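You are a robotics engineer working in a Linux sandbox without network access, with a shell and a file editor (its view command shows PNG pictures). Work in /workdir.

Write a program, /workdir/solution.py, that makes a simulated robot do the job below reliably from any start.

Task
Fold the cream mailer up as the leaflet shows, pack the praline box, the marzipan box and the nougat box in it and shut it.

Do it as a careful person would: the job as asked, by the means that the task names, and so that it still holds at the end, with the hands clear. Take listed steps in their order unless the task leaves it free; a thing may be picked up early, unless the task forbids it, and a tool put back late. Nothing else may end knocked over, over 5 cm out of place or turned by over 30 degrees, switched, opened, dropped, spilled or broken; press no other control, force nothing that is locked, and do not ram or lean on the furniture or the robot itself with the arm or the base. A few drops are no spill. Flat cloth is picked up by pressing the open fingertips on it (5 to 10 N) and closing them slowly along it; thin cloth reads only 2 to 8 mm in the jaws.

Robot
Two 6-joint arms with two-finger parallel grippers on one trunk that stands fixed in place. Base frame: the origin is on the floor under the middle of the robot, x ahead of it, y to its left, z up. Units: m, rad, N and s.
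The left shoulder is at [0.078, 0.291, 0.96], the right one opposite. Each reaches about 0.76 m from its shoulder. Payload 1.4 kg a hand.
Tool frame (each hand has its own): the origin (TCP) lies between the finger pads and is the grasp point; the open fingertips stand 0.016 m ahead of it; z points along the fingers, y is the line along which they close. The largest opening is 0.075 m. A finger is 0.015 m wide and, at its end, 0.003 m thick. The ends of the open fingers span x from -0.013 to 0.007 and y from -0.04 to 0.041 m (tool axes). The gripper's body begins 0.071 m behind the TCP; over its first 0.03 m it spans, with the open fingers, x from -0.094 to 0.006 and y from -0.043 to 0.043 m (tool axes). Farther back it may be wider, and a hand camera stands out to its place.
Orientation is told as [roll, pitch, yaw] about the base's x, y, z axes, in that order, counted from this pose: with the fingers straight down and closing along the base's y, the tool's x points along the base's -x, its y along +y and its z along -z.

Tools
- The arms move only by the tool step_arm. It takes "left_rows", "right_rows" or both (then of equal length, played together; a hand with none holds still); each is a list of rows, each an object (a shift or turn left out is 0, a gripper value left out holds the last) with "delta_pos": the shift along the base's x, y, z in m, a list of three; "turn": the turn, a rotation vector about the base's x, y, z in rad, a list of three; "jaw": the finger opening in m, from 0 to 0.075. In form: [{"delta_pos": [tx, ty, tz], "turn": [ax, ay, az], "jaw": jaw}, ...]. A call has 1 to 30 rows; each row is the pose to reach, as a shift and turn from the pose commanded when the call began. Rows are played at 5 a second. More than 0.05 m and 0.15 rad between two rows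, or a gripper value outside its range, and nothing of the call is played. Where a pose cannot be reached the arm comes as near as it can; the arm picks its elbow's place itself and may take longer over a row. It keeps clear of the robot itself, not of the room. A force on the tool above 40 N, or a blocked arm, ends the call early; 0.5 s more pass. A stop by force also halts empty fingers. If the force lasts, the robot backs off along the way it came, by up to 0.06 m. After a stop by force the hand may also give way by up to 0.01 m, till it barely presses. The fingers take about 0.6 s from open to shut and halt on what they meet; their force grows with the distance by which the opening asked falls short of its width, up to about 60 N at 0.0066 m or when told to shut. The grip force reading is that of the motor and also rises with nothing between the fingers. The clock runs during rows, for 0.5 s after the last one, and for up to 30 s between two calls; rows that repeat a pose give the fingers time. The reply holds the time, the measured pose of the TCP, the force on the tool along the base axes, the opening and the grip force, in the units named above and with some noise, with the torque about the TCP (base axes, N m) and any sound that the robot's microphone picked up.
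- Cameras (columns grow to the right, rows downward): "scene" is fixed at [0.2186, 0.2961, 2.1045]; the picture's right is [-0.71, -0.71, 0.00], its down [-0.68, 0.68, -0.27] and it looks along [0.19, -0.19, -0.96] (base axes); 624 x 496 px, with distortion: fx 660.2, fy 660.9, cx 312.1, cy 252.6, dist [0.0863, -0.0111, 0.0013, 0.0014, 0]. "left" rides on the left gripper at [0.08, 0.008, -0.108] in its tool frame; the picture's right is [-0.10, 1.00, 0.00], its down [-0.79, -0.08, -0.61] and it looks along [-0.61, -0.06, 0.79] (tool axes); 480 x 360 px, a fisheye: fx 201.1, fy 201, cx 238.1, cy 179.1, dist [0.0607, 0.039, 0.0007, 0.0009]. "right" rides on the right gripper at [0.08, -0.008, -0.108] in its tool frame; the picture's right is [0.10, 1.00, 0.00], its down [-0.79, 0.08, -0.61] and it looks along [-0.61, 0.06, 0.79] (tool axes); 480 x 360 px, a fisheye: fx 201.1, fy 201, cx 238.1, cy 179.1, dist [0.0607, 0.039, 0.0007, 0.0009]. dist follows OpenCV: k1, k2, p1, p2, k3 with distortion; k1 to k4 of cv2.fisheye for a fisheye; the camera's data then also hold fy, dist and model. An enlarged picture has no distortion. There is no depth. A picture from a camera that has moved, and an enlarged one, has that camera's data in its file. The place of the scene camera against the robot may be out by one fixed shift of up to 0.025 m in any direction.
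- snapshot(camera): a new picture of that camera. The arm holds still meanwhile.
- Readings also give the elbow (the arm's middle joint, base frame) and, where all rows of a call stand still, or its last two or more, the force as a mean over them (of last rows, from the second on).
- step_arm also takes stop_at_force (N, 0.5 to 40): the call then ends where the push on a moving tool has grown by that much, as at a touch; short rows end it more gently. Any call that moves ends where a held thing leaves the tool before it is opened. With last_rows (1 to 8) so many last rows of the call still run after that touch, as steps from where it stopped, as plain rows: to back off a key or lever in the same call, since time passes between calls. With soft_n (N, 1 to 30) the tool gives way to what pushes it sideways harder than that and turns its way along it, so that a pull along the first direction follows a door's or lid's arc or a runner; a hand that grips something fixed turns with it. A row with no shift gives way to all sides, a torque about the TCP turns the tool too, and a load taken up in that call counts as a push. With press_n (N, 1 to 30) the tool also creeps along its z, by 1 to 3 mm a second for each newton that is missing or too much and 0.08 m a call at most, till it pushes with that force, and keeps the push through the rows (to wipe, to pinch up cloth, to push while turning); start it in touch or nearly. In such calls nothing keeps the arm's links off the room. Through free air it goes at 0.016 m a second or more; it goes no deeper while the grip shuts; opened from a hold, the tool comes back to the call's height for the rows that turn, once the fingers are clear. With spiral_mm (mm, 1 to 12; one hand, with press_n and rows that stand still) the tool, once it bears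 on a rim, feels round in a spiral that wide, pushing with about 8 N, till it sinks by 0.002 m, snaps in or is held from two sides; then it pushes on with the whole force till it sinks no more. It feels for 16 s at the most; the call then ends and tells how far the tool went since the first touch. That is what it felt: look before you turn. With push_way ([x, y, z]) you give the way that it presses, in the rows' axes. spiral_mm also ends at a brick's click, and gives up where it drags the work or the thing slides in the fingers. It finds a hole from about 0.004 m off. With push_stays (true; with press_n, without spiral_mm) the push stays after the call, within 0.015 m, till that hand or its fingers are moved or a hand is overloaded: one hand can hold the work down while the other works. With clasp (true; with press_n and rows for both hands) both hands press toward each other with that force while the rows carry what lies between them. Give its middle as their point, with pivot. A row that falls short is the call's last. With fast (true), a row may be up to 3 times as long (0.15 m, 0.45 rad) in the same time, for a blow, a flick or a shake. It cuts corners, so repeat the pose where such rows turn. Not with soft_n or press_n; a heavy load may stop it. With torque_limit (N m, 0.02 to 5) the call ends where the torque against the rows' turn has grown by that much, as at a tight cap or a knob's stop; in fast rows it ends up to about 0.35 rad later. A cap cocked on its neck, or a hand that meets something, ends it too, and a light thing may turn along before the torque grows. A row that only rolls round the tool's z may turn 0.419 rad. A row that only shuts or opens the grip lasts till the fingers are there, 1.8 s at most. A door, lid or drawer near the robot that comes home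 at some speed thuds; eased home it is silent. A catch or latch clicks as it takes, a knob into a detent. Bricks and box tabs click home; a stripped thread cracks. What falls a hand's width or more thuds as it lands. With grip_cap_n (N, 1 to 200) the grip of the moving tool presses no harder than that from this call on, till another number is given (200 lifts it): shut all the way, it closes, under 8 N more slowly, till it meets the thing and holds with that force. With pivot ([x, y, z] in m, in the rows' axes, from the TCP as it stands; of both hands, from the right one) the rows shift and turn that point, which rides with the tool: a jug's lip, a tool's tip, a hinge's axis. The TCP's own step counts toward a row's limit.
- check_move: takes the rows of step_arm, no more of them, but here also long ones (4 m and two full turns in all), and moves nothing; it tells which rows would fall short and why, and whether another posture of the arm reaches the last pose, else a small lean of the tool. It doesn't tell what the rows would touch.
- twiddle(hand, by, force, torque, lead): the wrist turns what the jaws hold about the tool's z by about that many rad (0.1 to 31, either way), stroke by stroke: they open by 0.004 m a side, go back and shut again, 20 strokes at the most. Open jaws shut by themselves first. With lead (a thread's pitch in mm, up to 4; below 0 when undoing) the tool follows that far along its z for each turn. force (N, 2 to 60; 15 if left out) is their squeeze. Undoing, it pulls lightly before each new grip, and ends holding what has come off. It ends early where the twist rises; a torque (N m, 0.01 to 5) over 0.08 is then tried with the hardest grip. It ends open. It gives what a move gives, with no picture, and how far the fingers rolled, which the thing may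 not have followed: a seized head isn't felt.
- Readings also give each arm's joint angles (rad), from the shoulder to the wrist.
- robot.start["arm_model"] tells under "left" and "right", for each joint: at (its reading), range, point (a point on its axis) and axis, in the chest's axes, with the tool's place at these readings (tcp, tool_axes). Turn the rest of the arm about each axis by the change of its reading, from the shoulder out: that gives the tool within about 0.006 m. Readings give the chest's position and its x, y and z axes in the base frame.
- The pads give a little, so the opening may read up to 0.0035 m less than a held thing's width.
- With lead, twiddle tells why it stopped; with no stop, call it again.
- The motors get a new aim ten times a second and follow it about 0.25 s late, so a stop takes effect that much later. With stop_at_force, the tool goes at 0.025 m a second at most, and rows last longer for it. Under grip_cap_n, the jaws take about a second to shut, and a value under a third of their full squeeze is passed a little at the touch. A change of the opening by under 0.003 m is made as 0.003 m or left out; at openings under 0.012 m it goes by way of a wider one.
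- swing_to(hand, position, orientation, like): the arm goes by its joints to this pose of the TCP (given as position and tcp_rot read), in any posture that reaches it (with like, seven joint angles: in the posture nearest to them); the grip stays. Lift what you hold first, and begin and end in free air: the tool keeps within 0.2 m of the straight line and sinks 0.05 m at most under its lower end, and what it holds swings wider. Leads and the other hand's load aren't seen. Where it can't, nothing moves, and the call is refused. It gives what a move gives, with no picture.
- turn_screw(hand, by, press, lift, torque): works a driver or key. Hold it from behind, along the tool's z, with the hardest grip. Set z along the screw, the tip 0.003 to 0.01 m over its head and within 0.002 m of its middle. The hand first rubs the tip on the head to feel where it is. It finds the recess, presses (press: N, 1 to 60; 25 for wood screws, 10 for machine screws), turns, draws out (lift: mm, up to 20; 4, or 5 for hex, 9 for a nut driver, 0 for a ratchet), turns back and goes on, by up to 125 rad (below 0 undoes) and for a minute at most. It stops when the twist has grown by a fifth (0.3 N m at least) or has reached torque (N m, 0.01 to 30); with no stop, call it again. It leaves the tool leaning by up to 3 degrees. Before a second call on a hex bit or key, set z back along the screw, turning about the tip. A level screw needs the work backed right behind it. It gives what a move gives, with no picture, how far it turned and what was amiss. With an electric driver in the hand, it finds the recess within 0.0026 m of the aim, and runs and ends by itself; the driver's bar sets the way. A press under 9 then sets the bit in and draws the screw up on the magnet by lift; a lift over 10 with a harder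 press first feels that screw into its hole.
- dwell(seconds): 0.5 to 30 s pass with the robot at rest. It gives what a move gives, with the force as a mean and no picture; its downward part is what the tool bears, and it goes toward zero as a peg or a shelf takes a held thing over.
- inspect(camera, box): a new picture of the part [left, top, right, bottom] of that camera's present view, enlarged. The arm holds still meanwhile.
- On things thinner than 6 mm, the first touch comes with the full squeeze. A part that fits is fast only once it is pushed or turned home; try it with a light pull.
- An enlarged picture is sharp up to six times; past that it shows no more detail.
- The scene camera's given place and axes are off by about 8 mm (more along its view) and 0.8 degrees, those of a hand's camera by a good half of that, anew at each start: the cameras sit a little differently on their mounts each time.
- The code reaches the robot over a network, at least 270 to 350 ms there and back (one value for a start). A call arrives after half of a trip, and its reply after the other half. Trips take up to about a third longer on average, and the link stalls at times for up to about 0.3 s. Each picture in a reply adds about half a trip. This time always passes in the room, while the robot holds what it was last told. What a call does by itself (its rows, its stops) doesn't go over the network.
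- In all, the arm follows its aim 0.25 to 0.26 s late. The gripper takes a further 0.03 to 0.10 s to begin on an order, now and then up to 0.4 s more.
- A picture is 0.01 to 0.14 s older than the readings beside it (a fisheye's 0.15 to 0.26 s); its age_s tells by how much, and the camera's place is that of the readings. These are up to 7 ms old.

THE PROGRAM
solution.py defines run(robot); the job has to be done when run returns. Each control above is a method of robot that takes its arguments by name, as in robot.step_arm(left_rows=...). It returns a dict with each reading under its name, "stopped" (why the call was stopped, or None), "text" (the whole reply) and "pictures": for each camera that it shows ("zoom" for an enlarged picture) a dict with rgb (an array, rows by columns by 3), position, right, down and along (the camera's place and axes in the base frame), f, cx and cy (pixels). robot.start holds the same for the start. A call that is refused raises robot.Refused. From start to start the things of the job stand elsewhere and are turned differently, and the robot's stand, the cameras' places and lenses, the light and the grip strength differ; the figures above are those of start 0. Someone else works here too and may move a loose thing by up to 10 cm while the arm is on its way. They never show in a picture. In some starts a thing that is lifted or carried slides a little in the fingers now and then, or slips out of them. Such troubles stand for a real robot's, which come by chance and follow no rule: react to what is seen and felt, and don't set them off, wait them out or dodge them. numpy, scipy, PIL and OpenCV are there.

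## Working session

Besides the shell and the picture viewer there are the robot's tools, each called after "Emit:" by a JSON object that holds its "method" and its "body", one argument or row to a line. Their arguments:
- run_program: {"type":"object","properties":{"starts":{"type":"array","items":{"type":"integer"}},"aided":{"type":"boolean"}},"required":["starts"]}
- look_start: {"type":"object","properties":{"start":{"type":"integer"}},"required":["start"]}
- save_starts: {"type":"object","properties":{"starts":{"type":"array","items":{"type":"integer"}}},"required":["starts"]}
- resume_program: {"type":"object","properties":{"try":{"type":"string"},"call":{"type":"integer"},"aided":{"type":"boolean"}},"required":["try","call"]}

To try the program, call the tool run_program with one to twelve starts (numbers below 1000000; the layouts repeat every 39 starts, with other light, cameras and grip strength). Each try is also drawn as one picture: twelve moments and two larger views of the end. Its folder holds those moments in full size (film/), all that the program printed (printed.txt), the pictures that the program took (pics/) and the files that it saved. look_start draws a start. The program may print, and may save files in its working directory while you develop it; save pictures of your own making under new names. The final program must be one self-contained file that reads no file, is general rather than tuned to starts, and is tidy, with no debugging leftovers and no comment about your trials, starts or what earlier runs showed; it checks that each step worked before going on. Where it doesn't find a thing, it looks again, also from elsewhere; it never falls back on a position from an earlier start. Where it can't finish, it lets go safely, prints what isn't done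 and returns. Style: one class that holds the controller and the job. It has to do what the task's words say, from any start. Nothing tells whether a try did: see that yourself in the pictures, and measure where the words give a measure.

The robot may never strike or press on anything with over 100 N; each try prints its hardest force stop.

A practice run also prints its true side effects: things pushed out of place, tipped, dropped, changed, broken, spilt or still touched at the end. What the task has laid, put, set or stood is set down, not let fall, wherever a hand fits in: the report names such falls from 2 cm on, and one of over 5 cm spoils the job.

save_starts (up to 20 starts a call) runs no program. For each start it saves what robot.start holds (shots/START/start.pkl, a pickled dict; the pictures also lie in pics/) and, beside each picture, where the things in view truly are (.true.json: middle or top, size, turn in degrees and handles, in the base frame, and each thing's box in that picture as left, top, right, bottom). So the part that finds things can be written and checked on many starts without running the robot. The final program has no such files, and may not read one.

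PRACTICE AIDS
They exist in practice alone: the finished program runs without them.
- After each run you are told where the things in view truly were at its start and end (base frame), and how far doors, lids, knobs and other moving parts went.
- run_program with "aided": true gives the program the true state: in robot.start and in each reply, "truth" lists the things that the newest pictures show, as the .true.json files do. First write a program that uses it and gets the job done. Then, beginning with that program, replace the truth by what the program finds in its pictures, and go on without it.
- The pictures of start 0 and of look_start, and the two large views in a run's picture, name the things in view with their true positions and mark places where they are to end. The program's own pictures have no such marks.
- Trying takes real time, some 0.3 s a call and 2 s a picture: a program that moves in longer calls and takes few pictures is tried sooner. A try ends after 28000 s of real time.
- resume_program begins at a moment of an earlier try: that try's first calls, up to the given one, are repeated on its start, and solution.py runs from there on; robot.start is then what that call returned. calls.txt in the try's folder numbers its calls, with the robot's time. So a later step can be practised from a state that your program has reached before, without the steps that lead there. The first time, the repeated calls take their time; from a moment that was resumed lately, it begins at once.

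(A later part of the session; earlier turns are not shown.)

```bash
cd /workdir && wc -l dev/job.py && grep -n "    def \|^class \|^def " dev/job.py | head -300
```

```text
2682 dev/job.py
88:def turn(vector):
92:def linked(axes, points, angles, parents):
104:def turn_of(matrix):
108:def unit(vector):
112:def wrapped(angle):
116:def sind(angle):
120:def cosd(angle):
124:def make_panels():
126:    def whole(half):
153:def outer_edge(name):
161:def raster(outlines, holes=()):
169:def look_up(table, uv, *index):
175:def covered(mask, uv, *index):
179:def make_hand():
195:def make_edges():
212:def make_cuboid():
251:def project(view, points):
270:def sample(image, pixels):
276:class Setback(Exception):
280:class MailerJob:
281:    def __init__(self, robot):
303:    def learn_arm(self, hand):
317:    def read_pose(self, hand):
321:    def read_joints(self, hand):
325:    def forward(self, hand, q):
331:    def inverse(self, hand, place, axes, q):
343:    def sag(self, hand, q):
348:    def true_pose(self, hand, q, state=None):
356:    def joints_for(self, hand, place, axes, guess):
366:    def pose(self, hand):
369:    def tip(self, hand):
373:    def resync(self, hand):
378:    def anchor(self, hand):
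386:    def plan(self, hand, aims, pace):
417:    def reach(self, hand, place, axes, guess):
419:        def miss(q):
434:    def joints_at(self, hand, aim):
437:    def within_reach(self, hand, aim):
444:    def leverage(self, hand, row):
449:    def give(self, hand, row):
454:    def command(self, hand, row):
460:    def force(self, hand):
467:    def move(self, ways, pace=30, trimmed=False, cap=200):
481:    def travel(self, ways):
492:    def correct(self, hand, firm=None, moving=False):
508:    def steer(self, hand, aims, chunk=3, pace=8, within=2.0, tries=3, trimmed=False, cap=200, astray=np.inf):
527:    def cut_up(self, orders):
538:    def play(self, orders, cap):
578:    def judge(self, stop):
587:    def fold(self, name):
590:    def set_folds(self, folds):
594:    def basis(self):
597:    def world(self, point):
600:    def local(self, point):
604:    def attitude(heading=0.0, lean_u=0.0, lean_v=0.0):
609:    def aim(self, point, axes=None, jaw=None, force=(0, 0, 0), torque=(0, 0, 0), at=(0, 0, 16), **more):
623:    def frames(self, state=None):
630:    def make_view(self, camera, picture):
642:    def unhidden(self, view):
658:    def snap(self, camera):
661:    def camera_pose(self, view, state):
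667:    def seat_camera(self, hand, views):
680:        def seated(change):
683:        def pixels(change, points):
704:    def edge_points(self, rots, shifts, eye, pick=slice(None)):
716:    def crossings(rots, shifts, eye, points):
724:    def edges_in_sight(self, view, state, every=1):
742:    def pixel_values(image, pixels, *index):
746:    def match_edges(self, view, state, reach):
769:    def edge_maps(view, spread):
780:    def support(self, views, state, moves=np.zeros((1, 2))):
790:    def search(self, views):
794:        def around(k, step):
819:    def sweep(self, views):
835:    def edge_system(self, view, state, match):
851:    def camera_twists(self, view, state):
856:    def loosen(self, shift, yaw, folds=np.zeros(len(NAMES))):
860:    def track(self, views, reaches=(4, 3, 2, 2), start=None):
886:    def top_view(self, view, height, pitch):
896:    def tints(self, view):
898:        def split(colour):
909:    def off_blank(self, points):
913:    def find_table_edge(self, views):
925:    def find_leaflet(self, view):
943:    def treat_evidence(self, view, name):
945:        def above(value, limit, width):
959:    def search_treat(self, view, name, height):
982:    def outline_maps(view):
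991:    def fit_treat(self, view, name, centre, yaw):
1013:    def which_treat(view, centre, yaw, expected):
1026:    def search_blank(self, view, near=None):
1055:    def scene(self, folds, place=None, tip=("front", 0.0)):
1065:    def body(self, hand, q, jaw):
1073:    def sent_body(self, hand, aim):
1078:    def obstacle(self, hand):
1081:    def room(self, points, scene, touch, other, least=-np.inf):
1101:    def slack(self, hand, q):
1107:    def own_room(self, hand, q):
1115:    def rehearse(self, hand, aims, other=None, least=0.0):
1137:    def insist(self, plan, *given):
1148:    def go_to(self, hand, aim):
1150:        def detours(axes):
1185:    def get_to(self, hand, aim):
1194:    def vantage(self, hand, target, far, ahead, aside, spin=0):
1205:    def park(self, hand, first=0):
1212:    def middle(self):
1216:    def make_way(self, hand, rows):
1232:    def survey(self):
1258:    def lookout(x, y, lean):
1261:    def overview(self):
1275:    def calibrate(self, hand):
1297:    def square_wrist(self, hand, views):
1299:        def misfit(guess):
1321:    def take_bearings(self, view):
1334:    def apart(first, second):
1338:    def locate(self, views, thorough=False, least=0.3):
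1372:    def led(self):
1376:    def free(self):
1379:    def glance(self, hand):
1385:    def look(self):
1396:    def spot_treats(self, view, least=0.48):
1416:    def find_treat(self, name):
1426:    def course(self, *stops, step=8):
1436:    def at_rest(self, path):
1446:    def effort(self, name, aim, folds, rests, press):
1460:    def grasp(spot, into, side):
1465:    def pinches(self, name):
1484:    def on_panel(name, grasp, scene, jaw=0.0, back=0.0, **more):
1490:    def find_hold(self, hand, bodies, scenes, spots, force):
1512:    def press(self, hand, aim):
1530:    def landing(aim):
1535:    def let_go(self, *hands):
1539:    def plan_grip(self, hand, name, start, scenes, bodies):
1552:    def clear_of(name):
1556:    def pinch(self, hand, name, grasp):
1565:    def gripping(self, hand):
1568:    def check_pinch(self, hand):
1572:    def holding(self, hand, scene, press=0.0, **more):
1575:    def lead(self, hand, path, press=0.0, stay=0, heave=lambda folds: 0.0):
1587:    def sprung(self):
1591:    def relax(self, hand):
1594:    def tow(self, hand, goal):
1602:    def release(self, hand):
1608:    def leeway(self, places):
1619:    def suppose(self, places, plan):
1632:    def places_near(self, x, y, yaw, inset=0.07):
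1639:    def flat_places(self):
1647:    def arrange(self, plan, places, within=np.inf):
1664:    def bring(self, goal):
1678:    def route(self, goal):
1695:    def plan_slide(self, places):
1725:    def plan_drag(self, goal):
1737:    def along(self, hand, track):
1743:    def slide(self, route, force=8.0):
1762:    def leant(self, hand, point):
1770:    def by_flap(self, name, axes, far, height, jaw=28, force=(0, 0), aside=0.0, **more):
1777:    def lift_by_edge(self, hand, name, axes, push):
1779:        def at(angle, force=(0, 0), gap=0.0, rows=1):
1794:    def push_over(self, name, axes, first, last, aside=0.0):
1799:        def at(angle, gap, pushing):
1813:    def bodies(self, hand, aims, other=None):
1818:    def wing_axes(self, aims_for, leans):
1832:    def plan_wing(self):
1841:    def raise_wing(self):
1861:    def plan_back(self):
1880:    def bear_down(self, hand):
1890:    def raise_back(self):
1909:    def plan_crease(self, grasp):
1920:    def crease_front(self):
1922:        def plan(start):
1931:        def plan_from_here():
1952:    def plan_push(self):
1968:    def push_aims(self, grasp, angle):
1972:    def farthest(self, hand, name, grasp, first):
1976:    def push_front(self):
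2000:    def thread(self, hand, station, keys, ways):
2014:        def blocked(i, first, second):
2035:    def touching(self, name, spot, axes, scene, gap=0.0, force=0.0, back=0.0, **more):
2044:    def swayed(self, name, angle):
2051:    def plan_swing(self, hand, name, last, lows=EAR_LOWS):
2058:        def station(angle, axes):
2070:    def push_spot(self, hand, name, angle=0.0, low=EAR_LOWS[0]):
2076:    def scrapes(self, name):
2079:    def swing_aims(self, hand, name, last, turning, low):
2086:        def at(angle, gap=0.0, share=0.0, back=0.0, sway=last):
2094:        def leave(peak):
2102:    def swing_flap(self, hand, name, last):
2115:    def roll_aims(self, side, along, lean_v, under):
2123:        def axes(lean):
2154:    def plan_roll(self, hand, other=None):
2167:    def roll_side(self, hand):
2193:    def find_top(self, hand, u, v, scenes, bodies, inset=0.0):
2207:    def press_top(self, hand, aim, force):
2214:    def plan_side(self, hand, start, lows):
2229:    def loose_ears(self, side):
2232:    def slanted_places(self, side):
2240:    def take_front(self, side):
2242:        def plan(places, lows):
2259:    def rolled(self, side):
2262:    def press_side(self, hand):
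2273:    def latch(self, folds):
2284:    def loose_flaps(self, hand):
2288:    def plan_flaps(self, hand):
2293:        def plan(held, lid):
2311:    def fold_flaps(self, hand):
2324:    def box_places(self):
2327:    def corner_aims(self, u, heading, lean_u):
2333:        def at(lid, tuck, gap=0.0, back=0.0, share=0.0, **more):
2351:    def lid_aims(self, spot, axes, first):
2353:        def at(lid, gap=0.0, force=0.0, **more):
2360:    def plan_press(self, hand, first, other, least=-np.inf):
2369:    def plan_shut(self):
2386:    def shut(self):
2409:    def hold_shut(self, hand, home):
2418:    def press_lid(self):
2433:    def pick_aims(self, name, way):
2446:    def place_aims(self, name, way, lean, pitch):
2455:    def plan_pick(self, name):
2457:        def cost(way):
2471:    def plan_place(self, name, way):
2484:    def pack(self, name):
2503:    def check_treat(self, name, within):
2511:    def note_packed(self, name):
2515:    def feel_under(self, name, way, eye):
2531:    def look_inside(self, name):
2549:    def tints_at(self, view, points):
2556:    def carry(self, name, way, leans):
2590:    def check_grip(self, name):
2596:    def height_of(self, name):
2601:    def next_step(self):
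2629:    def let_go_of_all(self):
2646:    def work(self):
2669:    def do(self):
```

```bash
cd /workdir && sed -n '/    def press_side/,/    def zzz/p' dev/job.py | head -150; cat dev/build.py; cat dev/dry.py | head -120
```

```text
    def press_side(self, hand):
        """Press on the rolled side wall, here and there, till both its tabs have clicked home."""
        names, tries = [hand + part for part in SIDE], self.tries[f"pressing the {hand} side home"]
        if self.clicks < 2 and tries < MOST_TRIES:
            self.press_top(hand, self.insist(self.find_top, hand, *TOP_SPOTS[tries - 1], [self.scene({})], [], 4.5), 19)
            self.let_go(hand)
            self.set_folds(dict.fromkeys(names, 90))
            return
        self.latch(dict.fromkeys(names + [hand + ear for ear in EARS], 90) | {"front": 89.5, "back": 90.5})
        self.release(OTHER[hand])

    def latch(self, folds):
        """Note creases that cannot move any more."""
        self.set_folds(folds)
        self.rests.update(folds)
        self.latched.update(folds)
        for k in FOLD.start + np.array([NAMES.index(name) for name in folds]):
            self.cov[k] = self.cov[:, k] = 0
            self.cov[k, k] = 1e-5

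    # ---- the lid ----

    def loose_flaps(self, hand):
        """Those of the lid's flaps that are this hand's to fold and that would not yet go into the box."""
        return [name for name in ["tuck"] * (hand == "left") + [hand + " wing"] if self.fold(name) < FLAPS[name][0] - 3 * self.tries[name]]

    def plan_flaps(self, hand):
        """The panel by which the other hand keeps the lid, its pinch and the lid's angle, and how this hand swings its flaps."""
        other, start, flaps = OTHER[hand], self.scene({}), self.loose_flaps(hand)
        panels = ["lid"] * (self.fold(other + " wing") < 25) + [name for name in ("tuck", other + " wing") if self.fold(name) > 45 and name not in flaps]

        def plan(held, lid):
            self.set_folds({"lid": lid})
            scenes = [(name, self.scene({name: angle})) for name in flaps for angle in (0, 90, FLAPS[name][1])]
            away = [self.touching(*self.push_spot(hand, name), self.attitude(0, SIGN[hand] * 50, -20), scene) for name, scene in scenes]
            grasp = self.plan_grip(other, held, start, [scene for _, scene in scenes], [aim["point"] + (HAND - TIP) @ aim["axes"].T for aim in away])
            self.last[other] = dict(q=self.joints_at(other, self.on_panel(held, grasp, self.scene({}))), jaw=0.003)
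            for name in flaps:
                self.plan_swing(hand, name, FLAPS[name][1])
                self.set_folds(self.at_rest([{name: FLAPS[name][1]}]))
            return held, grasp, lid

        for held, lid in product(panels, (-18, -8, 4) if "tuck" in flaps else (min(self.fold("lid"), 0), -20)):
            try:
                return self.suppose([self.state[PLACE].copy()], lambda: plan(held, lid))[1]
            except Setback:
                continue
        raise Setback(f"the {hand} hand cannot fold the lid's flaps")

    def fold_flaps(self, hand):
        other, (held, grasp, lid) = OTHER[hand], self.arrange(lambda: self.plan_flaps(hand), self.box_places)
        print('flaps', held, lid, grasp[0] * 1000, grasp[1][:, 2])
        flaps = self.loose_flaps(hand)
        self.pinch(other, held, grasp)
        self.lead(other, self.course({"lid": lid}), 4)
        for name in flaps:
            self.tries[name] += self.fold(name) > FLAPS[name][0] - 12
            self.swing_flap(hand, name, FLAPS[name][1] + 7 * self.tries[name])
        self.park(hand)
        self.relax(other)
        self.release(other)

    def box_places(self):
        return self.places_near(0.38, 0.09, -90)

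    def corner_aims(self, u, heading, lean_u):
        """Aims that draw the lid forward with one fingertip on its tuck, take its corner between both, lower it into the box and leave it.

        Only the tuck's spring keeps the lid shut, so the tuck is folded no farther than it takes to get it in."""
        first, rest, (k, j) = self.fold("lid"), self.fold("tuck"), map(NAMES.index, ("tuck", "lid"))

        def at(lid, tuck, gap=0.0, back=0.0, share=0.0, **more):
            folds, lean = {"lid": lid, "tuck": tuck}, np.clip(lid + tuck / 2 - 90, 0, 31)
            (rots, shifts), axes, slope = self.scene(folds), self.attitude(heading, lean_u, -lean), 180 - lid - tuck + lean
            jaw = 3 + gap + HOOK * max(cosd(slope) < 0, sind(slope) + cosd(slope) * np.tan(np.radians(max(0, lid - lean))))
            tip = self.local(rots[k] @ (u / 1000, 0.2212 + HOOK / 1000, -HALF_CARD) + shifts[k]) - back * axes[:, 2]
            force = share * rots[j] @ (0, -np.interp(tuck, (90, 115), (3, 1.5)), min(1, (lid - first) / 12)) @ self.basis()
            return self.aim(tip, axes, jaw, force, at=(0, -np.sign(axes[1, 1]) * jaw / 2, 16), ease=True,
                            scene=(rots, shifts), touch={"lid": 50, "tuck": 50}, folds=folds, pace=7, **more)

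        bent = max(rest + 6, 88)
        stops = np.array([(first, rest), (min(first + 12, max(first, 26)), bent), (max(first, 30), max(bent, 96)), (46, TUCKED), (CAUGHT, TUCKED)])
        parts = np.cumsum(np.r_[0, np.linalg.norm(np.diff(stops, axis=0) / (6, 9), axis=1)])
        path = [[np.interp(part, parts, column) for column in stops.T] for part in np.linspace(0, parts[-1], 2 + int(parts[-1]))]
        gap = lambda lid, tuck: np.interp(lid + tuck, (105, 140), (10, 0))
        come = [at(first, rest, gap(first, rest) + 2, back) for back in (55, 8)]
        work = [at(lid, tuck, gap(lid, tuck), share=min(1, count / 2)) for count, (lid, tuck) in enumerate(path)]
        return come, work, [at(CAUGHT, 104, 8, back, rows=4) for back in (6, 60)]

    def lid_aims(self, spot, axes, first):
        """Aims that come down on the lid where it stands at this first angle, and press it shut."""
        def at(lid, gap=0.0, force=0.0, **more):
            aim = self.touching("lid", spot, axes, self.scene(folds := {"lid": lid, "tuck": 180 - lid}), gap, force, folds=folds, pace=6, **more)
            return dict(aim, touch=dict.fromkeys(["lid", "left wing", "right wing"], 24))

        land = [at(first, 14, back=0.04), at(first, 14), at(first + 4, 0, 1)]
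        return land, [at(lid, 0, 3, rows=3) for lid in np.linspace(first, 90, 5)[1:]], [at(90, 0, 10, rows=8)]

    def plan_press(self, hand, first, other, least=-np.inf):
        """Where and how this hand presses on the lid, and what that way is worth; None if none is worth more than the least."""
        s, best = SIGN[hand], (least, None)
        for lean_u, lean_v, u, heading in product((10, 20, 30, 40), (0, -12, 12), (50, 62), range(-120, 121, 30)):
            cost, press = (u - 50) / 8 + np.hypot(lean_u, lean_v) / 5, ((s * u, 178), self.attitude(heading, s * lean_u, lean_v), first)
            if ROOMY - cost > best[0] and (clear := self.bodies(hand, sum(self.lid_aims(*press), [])[::2], other)):
                best = max(best, (clear[0] - cost, press), key=lambda way: way[0])
        return best

    def plan_shut(self):
        """The hand that takes the lid's corner and how, and where and how the other one presses on the lid."""
        found, best = [], (-np.inf, None)
        for hand, u, heading, lean_u in product(HANDS, (12, 27, 42), (90, -90), (0, 10, 20)):
            way = (SIGN[hand] * u, heading, SIGN[hand] * lean_u)
            come, work, leave = self.corner_aims(*way)
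            if clear := self.bodies(hand, come + work[:-1:3] + work[-1:] + leave):
                cramp = max(0, self.joints_at(hand, work[-1])[2] - 2.1)
                found.append((clear[0] / 2 - u / 10 - lean_u / 4 - 15 * cramp, hand, way, cKDTree(np.concatenate(clear[1][-3:]))))
        for worth, hand, way, other in sorted(found, key=lambda way: -way[0])[:6]:
            more, press = self.plan_press(OTHER[hand], CAUGHT, other, best[0] - worth)
            if press:
                best = (worth + more, (hand, way, press))
        if best[1] is None:
            raise Setback("the hands find no way to shut the lid")
        return best[1]

    def shut(self):
        """Lower the lid by its corner with the tuck folded in, and press it down with the other hand."""
        hand, way, press = self.arrange(self.plan_shut, self.box_places)
        print('shut', hand, way, press[0], g(-100 * press[1][:, 2]), g(100 * press[1][:, 0]))
        other = OTHER[hand]
        self.go_to(hand, self.corner_aims(*way)[0][0])
        self.glance(hand)
        come, work, leave = self.corner_aims(*way)
        self.steer(hand, come)
        draw = [aim for aim in work if aim["folds"]["tuck"] < 108]
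        for stretch in filter(None, (draw[:6], draw[6:], work[len(draw):])):
            self.steer(hand, stretch, 2, trimmed=True, within=4, tries=1, cap=GENTLE)
            self.peak(hand, "", stretch[-1]["folds"])
            self.glance(other)
        land, push, home = self.lid_aims(*press)
        self.go_to(other, land[0])
        self.steer(other, land[:2])
        self.steer(other, land[2:], trimmed=True, within=3, tries=1)
        self.peak(other, "", {})
        self.move({hand: leave, other: push}, trimmed=True)
        self.peak(hand, "", {})
        self.hold_shut(other, home)

    def hold_shut(self, hand, home):
        """Bear on the lid till its crease has settled, and note by the finger's height how far it has gone down."""
        self.move({hand: home}, trimmed=True)
"""self-contained dev solution: job.py + logging subclass"""
job=open('/workdir/dev/job.py').read(); exp=open('/workdir/dev/exp.py').read()
exp=exp.replace("sys.path.insert(0,'/workdir/dev')\n",'').replace('from job import *\n','').replace('import job\n','')
tail='''
def run(robot):
    global MOST_TRIES
    cv2.setNumThreads(1); out=sys.stdout; sys.stdout=open('out.txt','w',buffering=1); MOST_TRIES=4; X.limit=%d
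    try:
        if 'arm_model' not in robot.start or robot.start.get('clock',1)>0.5:
            spec=open('/workdir/dev/resume.txt').read().split('\\n')
            name,call=spec[0].split(); J=X(robot,(name,int(call))); J.tries=Counter(); X.limit=1e9; exec('\\n'.join(spec[1:]))
            print('LEFT',J.work())
        else:
            J=X(robot); J.do()
        print('END',J.reading['clock'])
    except SystemExit: print('CUT')
    except Exception:
        import traceback; traceback.print_exc(file=sys.stdout)
    sys.stdout=out
'''
import sys
open('/workdir/solution.py','w').write('import os\nos.environ["OMP_NUM_THREADS"]="1"\n'+job+'\n\n'+exp+tail%(int(sys.argv[1]) if len(sys.argv)>1 else 1900))
import sys, os, pickle, types, runpy
sys.path.insert(0,'/workdir/dev')
import exp, job
from exp import *
from scipy.spatial import cKDTree
from plot import Plot, save
def cloud(w):
    F=[]
    for z in np.r_[16:-30:-3,-30:-65:-6]:
        xs=np.interp(z,[-54,-49,-40,-21,16],[-96,-75,-57,-39,-7]); t=np.interp(z,[-64,-50,-40,-11,16],[24,22,18.6,6.6,2])
        for x in np.linspace(xs,6.5,max(3,int((6.5-xs)/5))):
            for s in(1,-1): F+=[(x,s*w/2,z),(x,s*(w/2+t),z)]
    B=[(x,y,z) for x in np.linspace(-96,6,14) for y in np.linspace(-43,43,12) for z in(-58,-72,-85) if z!=-72 or abs(y)>42 or x in(-96,6)]
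    B+=[(-44+29*np.cos(a),29*np.sin(a),z) for a in np.arange(0,6.28,.3) for z in np.arange(-85,-200,-8)]
    B+=[(x,y,-125) for x in np.arange(-15,75,6) for y in(-7,7)]+[(85+x,y,-115+z) for x in(-16,0,16) for y in(-22,0,22) for z in(-16,0,16)]
    return np.array(F+B)/1000
def panel_cloud(k):
    uv=np.stack(np.meshgrid(np.arange(-230,230,3.),np.arange(-130,290,3.)),-1).reshape(-1,2)/1000; uv=uv[covered(MASKS[k],uv)]; return np.c_[uv,0*uv[:,0]]
PC=[panel_cloud(k) for k in range(len(NAMES))]
def body(J,h,row):
    p,R=J.true_pose(h,row['q']); C=cloud(row['jaw']*1000); pts=J.forward(h,row['q'])[2]
    arm=np.concatenate([np.linspace(pts[i],pts[i+1],8) for i in(1,2,3)]); return p+C@R.T,C,arm
SHOTS=[]
def draw(J,title=''):
    rots,shifts=J.frames(); P=[Plot(-260,260,-10,300,400,gx=50,title=title+' u-z'),Plot(-220,300,-10,300,400,gx=50,title='v-z'),Plot(-260,260,-150,160,400,gx=50,title='u-v')]; ax=[[0,2],[1,2],[0,1]]
    for p,a in zip(P,ax):
        for k,n in enumerate(NAMES): p.line(J.local(np.c_[np.array(PANELS[n][3])/1000,np.zeros(len(PANELS[n][3]))]@rots[k].T+shifts[k])[:,a],6,True)
        for i,h in enumerate(HANDS):
            W,_,arm=body(J,h,J.last[h]); p.dots(J.local(W)[:,a],i,.6); p.line(J.local(arm)[:,a],i,t=2)
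    SHOTS.extend(P); save(SHOTS[-15:],3)
class Fake:
    class Refused(Exception): pass
    def __init__(s,start): s.start=start; s.clock=0
    def reply(s):
        J=s.J; r=dict(clock=s.clock,stopped=None,text='')
        for h in HANDS:
            q=J.last[h]['q']; p,R=J.forward(h,q)[:2]
            r.update({h+'_position':p,h+'_tcp_rot':Rotation.from_matrix(R@DOWNWARD).as_euler('xyz'),h+'_joint angles':np.insert(q,2,0),h+'_width':max(J.jaw[h],0.002),h+'_ft_force':np.zeros(3),h+'_wrist_torque':np.zeros(3),h+'_grip_force':0})
        return r
    def step_arm(s,**kw):
        for h in HANDS:
            rows=kw.get(h+'_rows')
            if rows:
                P=np.array([[0,0,0]]+[r['delta_pos'] for r in rows]); Q=Rotation.from_rotvec([[0,0,0]]+[r['turn'] for r in rows])
                a=np.linalg.norm(np.diff(P,axis=0),axis=1).max(); b=(Q[1:]*Q[:-1].inv()).magnitude().max(); n=len(rows)
                if a>0.048 or b>0.145: print('   !! ROW TOO LONG',h,round(a,3),round(b,3))
        s.clock+=n*.2+.85; return s.reply()
    def swing_to(s,**kw): return s.reply()
    def dwell(s,seconds): s.clock+=seconds; return s.reply()
EDGES=[300,216,256,170,192,162,288,310,276,162,240,308,284,162,240,208,288,162,292,284,232,208,162,280,296,228,162,162,162,228,308,292,240,162,310,208,200,248,260]
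LEAF={}
def install(start,check=True):
    L=pickle.load(open('/workdir/dev/layouts.pkl','rb'))[start%39]; m=L['cream mailer']; st=pickle.load(open(f'/workdir/shots/{start%39}/start.pkl','rb')); F=Fake(st)
    init=X.__init__
    def new(s,robot,resume=None):
        init(s,robot,resume); s.robot=F; F.J=s; s.dry=True; F.clock=0
        if not resume:
            s.state[PLACE]=*m['centre'][:2],np.radians(m['yaw']); s.T=dict(L); true_blocks(s,L); s.table_edge=EDGES[start%39]/1000
            s.blocks['leaflet']=(np.array([LEAF.get(start%39,EDGES[start%39]+450)/1000+.1,m['centre'][1]-.03,.72]),0.,np.array([.1,.2,.3]))
    X.__init__=new
    def snap(s,c): F.clock+=.6; return dict(hand=c,place=np.zeros(3))
    X.snap=snap; X.track=lambda s,*a,**k:1.0; X.seat_camera=X.track; X.zoom=X.use_truth=lambda s,*a,**k:None; X.search_blank=lambda s,v:(1.0,s.state[PLACE].copy())
    X.mark=lambda s,n:print(f'[{n}] {F.clock:.0f}s'); X.draw=draw; X.show=lambda s,*a:None
    move=X.move
    def checked(s,ways,pace=30,trimmed=False,cap=200):
        plans={h:s.plan(h,a,pace) for h,a in ways.items()}; n=max(map(len,plans.values())); worst={}; state=s.state.copy()
        def note(k,d,i):
            if d<worst.get(k,(1e9,))[0]: worst[k]=(d,i)
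        for i in range(1,n):
            rows={h:plans[h][min(i,len(plans[h])-1)] if h in plans else s.last[h] for h in HANDS}
            for h in plans:
                for name,a in rows[h].get('folds',{}).items(): state[FOLD.start+NAMES.index(name)]=np.radians(a)
            rots,shifts=s.frames(state); B={h:body(s,h,rows[h]) for h in HANDS}
            Cm={h:body(s,h,dict(rows[h],q=s.inverse(h,*s.command(h,rows[h]),rows[h]['q'])[0])) if np.abs(rows[h]['load']).max()>3 else B[h] for h in HANDS}
            note('cmd hands',cKDTree(Cm['left'][0]).query(Cm['right'][0])[0].min()*1000-10,i)
            note('hands',cKDTree(B['left'][0]).query(B['right'][0])[0].min()*1000-20,i)
            note('arms',min(cKDTree(B['left'][2]).query(B['right'][2])[0].min()-0.08,cKDTree(B['left'][2]).query(B['right'][0])[0].min()-.04,cKDTree(B['right'][2]).query(B['left'][0])[0].min()-.04)*1000-20,i)
            for h in HANDS:
                W,C,arm=B[h]; far=C[:,2]<-0.006; T=cKDTree(W[far])
                if h in plans:
                    note(h+' table',(W[far,2].min()-TABLE)*1000-8,i); lim=s.chain[h]['limits']; d=np.minimum(rows[h]['q']-lim[:,0],lim[:,1]-rows[h]['q']); d[2]-=.15; note(f'{h} joint{d.argmin()}',d.min()*100-6,i)
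                    low=W[W[:,2]<0.93]
                    if len(low): note(h+' platform',(low[:,0].min()-0.14)*1000,i)
                for k,name in enumerate(NAMES):
                    if not any(name in a.get('touch',{}) for a in ways.get(h,[])) and (h in plans): note(f'{h}~{name}',T.query(PC[k]@rots[k].T+shifts[k],distance_upper_bound=.02)[0].min()*1000-5,i)
        bad={k:v for k,v in worst.items() if v[0]<0}
        if bad:
            fr=[f for f in __import__('traceback').extract_stack() if f.name not in('go','st','steer','travel','checked','<module>','_run_code','run_path','_run_module_code')][-2:]
            print('  ',' '.join(f'{f.name}:{f.lineno}' for f in fr),f'({n-1} rows)',', '.join(f'{k} {d:.0f}@{i}' for k,(d,i) in bad.items()))
        return move(s,ways,pace,trimmed,cap)
    if check: X.move=checked
    def locate(s,views,thorough=False,least=0):
        s.rests.update({n:s.fold(n) for n,l in zip(NAMES,s.led()) if not l}); return 1.0
    X.locate=locate; X.spot_treats=lambda s,v,*a:list(s.blocks); X.feel_under=lambda s,n,w,e:s.steer('right',s.pick_aims(n,w)[1:]); X.gripping=lambda s,h:h in s.held or bool(s.carried); X.check_grip=lambda s,n:None; X.survey=lambda s:([s.anchor(h) for h in HANDS],s.look())
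    X.look_inside=lambda s,n:(s.packed.add(n),s.blocks.pop(n,None))
    roll=X.roll_side
    def rolled(s,*a): roll(s,*a); s.clicks=2
    X.roll_side=rolled
    return F
def verbose():
    sup=X.suppose
    def suppose(s,places,plan):
        def p():
            try: return plan()
            except Setback as e: print('     at',g(s.state[PLACE]*[1000,1000,57.3]),e); raise
        if len(places)==0: print('     no places')
        return sup(s,places,p)
    X.suppose=suppose
def state(start,n):
    F=install(start,False); J=X(F); J.__dict__.update(pickle.load(open(f'/tmp/dry/s{start}_{n}.pkl','rb'))); print(g(J.state[PLACE]*[1000,1000,57.3]),{n:round(J.fold(n)) for n in NAMES if abs(J.fold(n))>1}); return J
if __name__=='__main__':
    F=install(int(sys.argv[1]) if len(sys.argv)>1 else 4); os.makedirs('/tmp/dry',exist_ok=True); os.chdir('/tmp/dry')
    runpy.run_path('/workdir/solution.py')['run'](F); print('dry time',round(F.clock))
```

```bash
cd /workdir && sed -n '1,86p;276,302p' dev/job.py; sed -n '454,600p' dev/job.py
```

```text
"""Fold the mailer as its leaflet shows, pack the three treat boxes and shut it."""
import re
from collections import Counter
from contextlib import suppress
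from functools import cache
from itertools import product, takewhile

import cv2
import numpy as np
from scipy.optimize import least_squares, minimize
from scipy.spatial import cKDTree
from scipy.spatial.transform import Rotation, Slerp

HANDS = ("left", "right")
TABLE = 0.72
UP = np.array([0.0, 0.0, 1.0])
TIP = np.array([0.0, 0.0, 0.016])
DOWNWARD = np.diag([-1.0, 1.0, -1.0])
JOINTS = [0, 1, 3, 4, 5, 6]
STIFFNESS = np.array([80.0, 80.0, 80.0, 12.0, 10.0, 10.0])
FRICTION_LAG = np.array([4.0, 13.0, 8.0, 10.0, 9.0, 7.0]) * 1e-3
UNSEEN_GIVE = np.array([0.0, 0.0, 0.0, 0.01, 0.01, 0.01])
STRAIN = 0.15
STRAIGHT_ELBOW = 0.25
HALF_CARD = 0.0015
OTHER = {"left": "right", "right": "left"}
SIGN = {"left": -1, "right": 1}
SIDE = (" outer", " top", " inner")
EARS = (" front ear", " back ear")
OPEN = 0.03
FLOOR_SPOTS = sorted(product((0, -30, 30, -60, 60), (0, -22, 22, -31, -38)), key=lambda spot: np.hypot(*spot))
HOLD_WAYS = sorted(product((0, -30, 30, -60, 60, -90, 90, -120, 120), (0, 12, -12, 23, -23, 33, -33), (0, -10, -20, -30, 10)),
                   key=lambda way: np.hypot(*way[1:]))
# Rolling a side up: its three creases' angles, the finger's distance down the inner wall, the hand's lean.
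SIDE_ROLL = ((14, 3, 3, 47, 55), (40, 8, 8, 46, 50), (65, 8, 8, 44, 44), (90, 12, 8, 42, 35), (90, 44, 13, 42, 24),
             (90, 74, 14, 42, 12), (90, 86, 30, 42, 6), (90, 90, 50, 43, 2), (90, 88, 72, 45, 0))
# How far backward a crease can rest, and how far forward.
LEAST_ANGLES = {"tuck": -15, "wing": -30, "lid": -48, "back ear": -55}
MOST_ANGLE = 1.85
ELASTIC = 11.0
KEPT = 0.6
SLIP = 0.45
YIELD = 18.0
TUCK_YIELD = 30.0
EAR_PEAK = 156.0
WING_UP = 92.0
LOW_ON_WING = 0.175
TIPPED = 12.0
CREASED = 13.0
PAST_UPRIGHT = 98.0
LIFTED = 56.0
TOP_SPOTS = [(81, -8), (78, 16), (83, -22), (80, 24), (77, -14)]
DRAG_GRIP = 10.0
SWAY = 99.0
# Leading the back wall over: its angle, and those of the lid, the wing and the ears that the table bends.
BACK_COURSE = ((35, 0, 25, 0), (70, 0, 5, 0), (100, 0, 0, 0), (134, -34, -8, 0), (162, -62, -15, -75))
# The lid's flaps: the least angle at which each goes into the box, and how far it is swung over.
FLAPS = {"tuck": (52, 124), "left wing": (83, 162), "right wing": (83, 154)}
PUSH_SPOTS = {"front ear": (126, -87), "back ear": (126, 87), "back": (75, 90), "wing": (123, 170), "tuck": (-25, 266)}
# Where the push on a loose back wall's ear may begin: the nearer to the floor, the less the ear's corner drags there.
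EAR_LOWS = (77, 87, 100)
MOST_TRIES = 6
ROOMY = 12.0
HOOK = 32.0
TUCKED = 115.0
SETTLE = 28
CAUGHT = 66.0
TREATS = {"praline box": (0.020, 0.037, 0.0095), "marzipan box": (0.020, 0.038, 0.0085), "nougat box": (0.019, 0.036, 0.0085)}
# Where each box is to lie across the mailer's floor, and how far to the right of that it is lowered.
SLOT = {"praline box": (-41, 0), "marzipan box": (3, 6), "nougat box": (45, 5)}
# The least by which each treat's box is greener or redder than the card.
TINTS = {"praline box": -0.24, "marzipan box": -0.24, "nougat box": 0.05}
GENTLE = 10.0
GRIP_HEIGHT = 0.008
BOARD = 0.01
# Ways to look at something: distance, lean back, lean outward, turn about the fingers.
PARKS = [(0.26, 12, 38), (0.28, 0, 32), (0.28, 26, 44)]
FAR_PARKS = [(0.33, 6, 50), (0.33, 20, 56), (0.4, 10, 58)]
ELBOW_ROOM = 0.036
SURVEY_WAYS = [(0.24, 0, 10, 0), (0.17, 8, 8, 0), (0.13, 15, 20, 70), (0.13, 25, -10, -35), (0.14, 15, 45, 0)]
LOOKOUTS = [(0.25, 0.52, 0), (0.32, 0.2, 0), (0.4, 0.1, 14)]
VIAS = [(0, 0.1, 0.24), (-0.06, 0.2, 0.2), (-0.08, 0.1, 0.3)]
SEARCH_SPOTS = [(0.47, -0.22), (0.36, -0.24), (0.58, -0.2), (0.45, -0.05), (0.3, -0.14), (0.47, -0.36), (0.42, 0.12)]

g=lambda v:','.join(f'{x:.0f}' for x in v)

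class Setback(Exception):
    """A step cannot go on as planned."""


class MailerJob:
    def __init__(self, robot):
        self.robot = robot
        self.reading = robot.start
        self.state = np.zeros(FOLD.stop)
        self.cov = np.diag(np.r_[ARM_SPREAD, ARM_SPREAD, 1.0, 1.0, 1.0, np.full(len(NAMES), 1e-4)] ** 2)
        self.chain, self.mount, self.lens = {}, {}, {}
        self.sent, self.last, self.jaw, self.trim = {}, {}, {}, {}
        self.blocks = {"platform": PLATFORM}
        self.rests = dict.fromkeys(NAMES, 0.0)
        self.held, self.carried, self.cargo = {}, None, None
        self.table_edge = 0.31
        self.wood = {}
        self.parked, self.latched, self.laid, self.packed, self.clicks = set(), set(), set(), set(), 0
        self.tries, self.stumbles, self.stood, self.felt, self.daring = Counter(), 0, 0.0, 0.0, 0.0
        self.seen = np.zeros(len(NAMES))
        self.lag = {hand: np.array([FRICTION_LAG, FRICTION_LAG]) for hand in HANDS}
        for hand in HANDS:
            self.learn_arm(hand)
            self.resync(hand)

    # ---- the arms ----

    def command(self, hand, row):
        """The pose to ask for so that the joints come to the row's readings and push with its load."""
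        q = row["q"] + self.give(hand, row) + row["way"] * np.where(row["way"] > 0, *self.lag[hand]) + self.trim[hand]
        limits = self.chain[hand]["limits"]
        return self.forward(hand, np.clip(q, limits[:, 0] + 0.01, limits[:, 1] - 0.01))[:2]

    def force(self, hand):
        """The force that the tool exerts, from how far the joints stay behind their command."""
        row, q = self.last[hand], self.read_joints(hand)
        behind = self.inverse(hand, *self.sent[hand], q)[0] - q - row["way"] * np.where(row["way"] > 0, *self.lag[hand])
        weight = 1 / FRICTION_LAG
        return np.linalg.lstsq(self.leverage(hand, dict(row, q=q))[:, :3] * (weight / STIFFNESS)[:, None], behind * weight)[0]

    def move(self, ways, pace=30, trimmed=False, cap=200):
        """Play each hand's aims; pace is the longest step of a row in mm, cap the hardest grip in N."""
        plans = {hand: self.plan(hand, aims, pace) for hand, aims in ways.items()}
        length = max(map(len, plans.values()))
        self.parked -= set(ways)
        for hand, rows in plans.items():
            self.make_way(hand, rows[::-2])
            rows += rows[-1:] * (length + 1 - len(rows))
            self.trim[hand] = self.trim[hand] * trimmed
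        orders = [{hand: (*self.command(hand, rows[i]), rows[i]) for hand, rows in plans.items()} for i in range(1, length + 1)]
        self.stumbles = 0
        while orders:
            orders = self.play(orders, cap)

    def travel(self, ways):
        """Move through free air, and learn from where the joints come to rest how much they stick."""
        before = {hand: self.last[hand]["q"] for hand in ways}
        self.move(ways)
        for hand in ways:
            row = self.last[hand]
            short = (row["q"] - self.read_joints(hand)) * row["way"]
            for j in np.flatnonzero(((row["q"] - before[hand]) * row["way"] > 0.04) & (np.abs(row["way"]) == 1)):
                shares = (0.4, 0.2) if row["way"][j] > 0 else (0.2, 0.4)
                self.lag[hand][:, j] = np.clip(self.lag[hand][:, j] + np.multiply(shares, np.clip(short[j], -0.01, 0.01)), 0, 0.03)

    def correct(self, hand, firm=None, moving=False):
        """Trim the commands by what the joints fall short, except along a firm contact. Gives the miss in mm.

        A joint that has gone too far, and is not one of those moving on, is drawn back through its friction instead."""
        row = self.last[hand]
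        short, lever = row["q"] - self.read_joints(hand), self.leverage(hand, row)[:, :3]
        if firm is not None:
            torque = lever @ firm
            short -= torque / STIFFNESS * (torque @ short) / (torque @ (torque / STIFFNESS))
        back = (np.sign(short) * row["way"] < 0.9) & np.logical_not(moving)
        matters = np.abs(short) * np.maximum(np.linalg.norm(lever, axis=1), 0.1) > 0.0015
        self.last[hand] = dict(row, way=np.where(back & matters, np.sign(short), row["way"]))
        trim = self.trim[hand] + short - back * np.clip(short, -FRICTION_LAG, FRICTION_LAG)
        self.trim[hand] = np.clip(trim, -3 / STIFFNESS - 0.01, 3 / STIFFNESS + 0.01)
        return np.linalg.norm(short @ lever) * 1000

    def steer(self, hand, aims, chunk=3, pace=8, within=2.0, tries=3, trimmed=False, cap=200, astray=np.inf):
        """Lead one hand through the aims in short stretches, correcting it by its readings. Gives the aims that it got through.

        Where it is astray by so many mm it is corrected before it goes on, and it gives up where that does not help."""
        for first in range(0, len(aims), chunk):
            stretch, onward, before = aims[first:first + chunk], first + chunk < len(aims), self.last[hand]["q"]
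            partner = {OTHER[hand]: [aim["partner"] for aim in stretch]} if "partner" in stretch[0] else {}
            self.move({hand: stretch} | partner, pace, trimmed or first > 0, cap)
            moving = onward & ((self.last[hand]["q"] - before) * self.last[hand]["way"] > 0.012)
            miss = self.correct(hand, stretch[-1].get("firm"), moving)
            for _ in range(min(tries, 2) if onward else tries):
                if miss < (astray if onward else within):
                    break
                self.move({hand: [dict(stretch[-1], swing=False, rows=1)]}, pace, True, cap)
                miss = self.correct(hand, stretch[-1].get("firm"))
            if miss > 1.7 * astray:
                return aims[:first]
        return aims

    def cut_up(self, orders):
        """Steps through the ordered poses that are short enough for a row, each with the number of orders done by then."""
        poses = self.sent
        for done, order in enumerate(orders):
            gaps = {hand: (place - poses[hand][0], turn_of(axes @ poses[hand][1].T)) for hand, (place, axes, _) in order.items()}
            parts = 1 + int(max(max(np.linalg.norm(shift) / 0.046, np.linalg.norm(twist) / 0.14) for shift, twist in gaps.values()))
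            for part in np.arange(1, parts + 1) / parts:
                yield done + int(part), {hand: (poses[hand][0] + part * shift, turn(part * twist) @ poses[hand][1], order[hand][2])
                                         for hand, (shift, twist) in gaps.items()}
            poses = order

    def play(self, orders, cap):
        """Make one call of the orders, and give those that are left."""
        steps, calls = list(self.cut_up(orders[:30]))[:30], {}
        for hand in orders[0]:
            (origin, basis), calls[hand + "_rows"] = self.sent[hand], []
            for place, axes, row in (step[hand] for _, step in steps):
                order = dict(delta_pos=(place - origin).tolist(), turn=turn_of(axes @ basis.T).tolist())
                if abs(row["jaw"] - self.jaw[hand]) >= 0.003:
                    order["jaw"] = self.jaw[hand] = float(row["jaw"])
                calls[hand + "_rows"].append(order)
                self.sent[hand], self.last[hand] = (place, axes), dict(row, folds={})
        try:
            self.reading = self.robot.step_arm(**calls, grip_cap_n=GENTLE if self.carried else cap)
        except self.robot.Refused as refusal:
            self.reading = dict(self.reading, text="", stopped=f"row 0: {refusal}")
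        self.clicks += self.reading["text"].count("click")
        stop = self.reading["stopped"] or ""
        played = steps[:int((re.findall(r"row (\d+)", stop) or [len(steps)])[0])]
        for folds in (row.get("folds", {}) for _, step in played for _, _, row in step.values()):
            self.set_folds(folds)
            self.rests.update(self.at_rest([folds]))
        halted = [hand for hand in HANDS if stop or f"{hand} hand out of reach" in self.reading["text"]]
        if not halted:
            return orders[steps[-1][0]:]
        idle, (harmless, pressing) = {hand: (*self.sent[hand], self.last[hand]) for hand in HANDS}, self.judge(stop)
        for hand in halted:
            self.anchor(hand)
        self.stumbles += 1
        if harmless and played and self.stumbles < 4:
            print('   stumble', stop[:90])
            orders = orders[min(max(1, played[-1][0]), len(orders) - 1):]
            orders = [idle | order for order in orders[:1] * 2 * len(pressing) + orders]
            for order, hand in product(orders, pressing):
                eased = dict(order[hand][2], load=0.85 * order[hand][2]["load"], strain=0.85 * order[hand][2]["strain"])
                order[hand] = (*self.command(hand, eased), eased)
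            return orders
        for hand in halted:
            self.resync(hand)
        raise Setback(stop or f"the {halted[0]} hand fell short")

    def judge(self, stop):
        """Whether a call stopped only as card slid out of idle fingers or a hand met what it was to press on, and that hand."""
        hand, why = (re.findall(r"\((\w+) hand\): the (held|arm|force)", stop) or [("", "")])[0]
        if why in ("arm", "force"):
            return self.last[hand]["load"][2] < -5, [hand]
        return why == "held" and hand not in self.held and not self.carried, []

    # ---- the mailer's own frame: mm, u to its right, v toward its lid, heights above the table ----

    def fold(self, name):
        return float(np.degrees(self.state[FOLD][NAMES.index(name)]))

    def set_folds(self, folds):
        for name, angle in folds.items():
            self.state[FOLD][NAMES.index(name)] = np.radians(angle)

    def basis(self):
        return turn(UP * self.state[PLACE][2])

    def world(self, point):
        return np.r_[self.state[PLACE][:2], TABLE] + self.basis() @ point / 1000

    def local(self, point):
```

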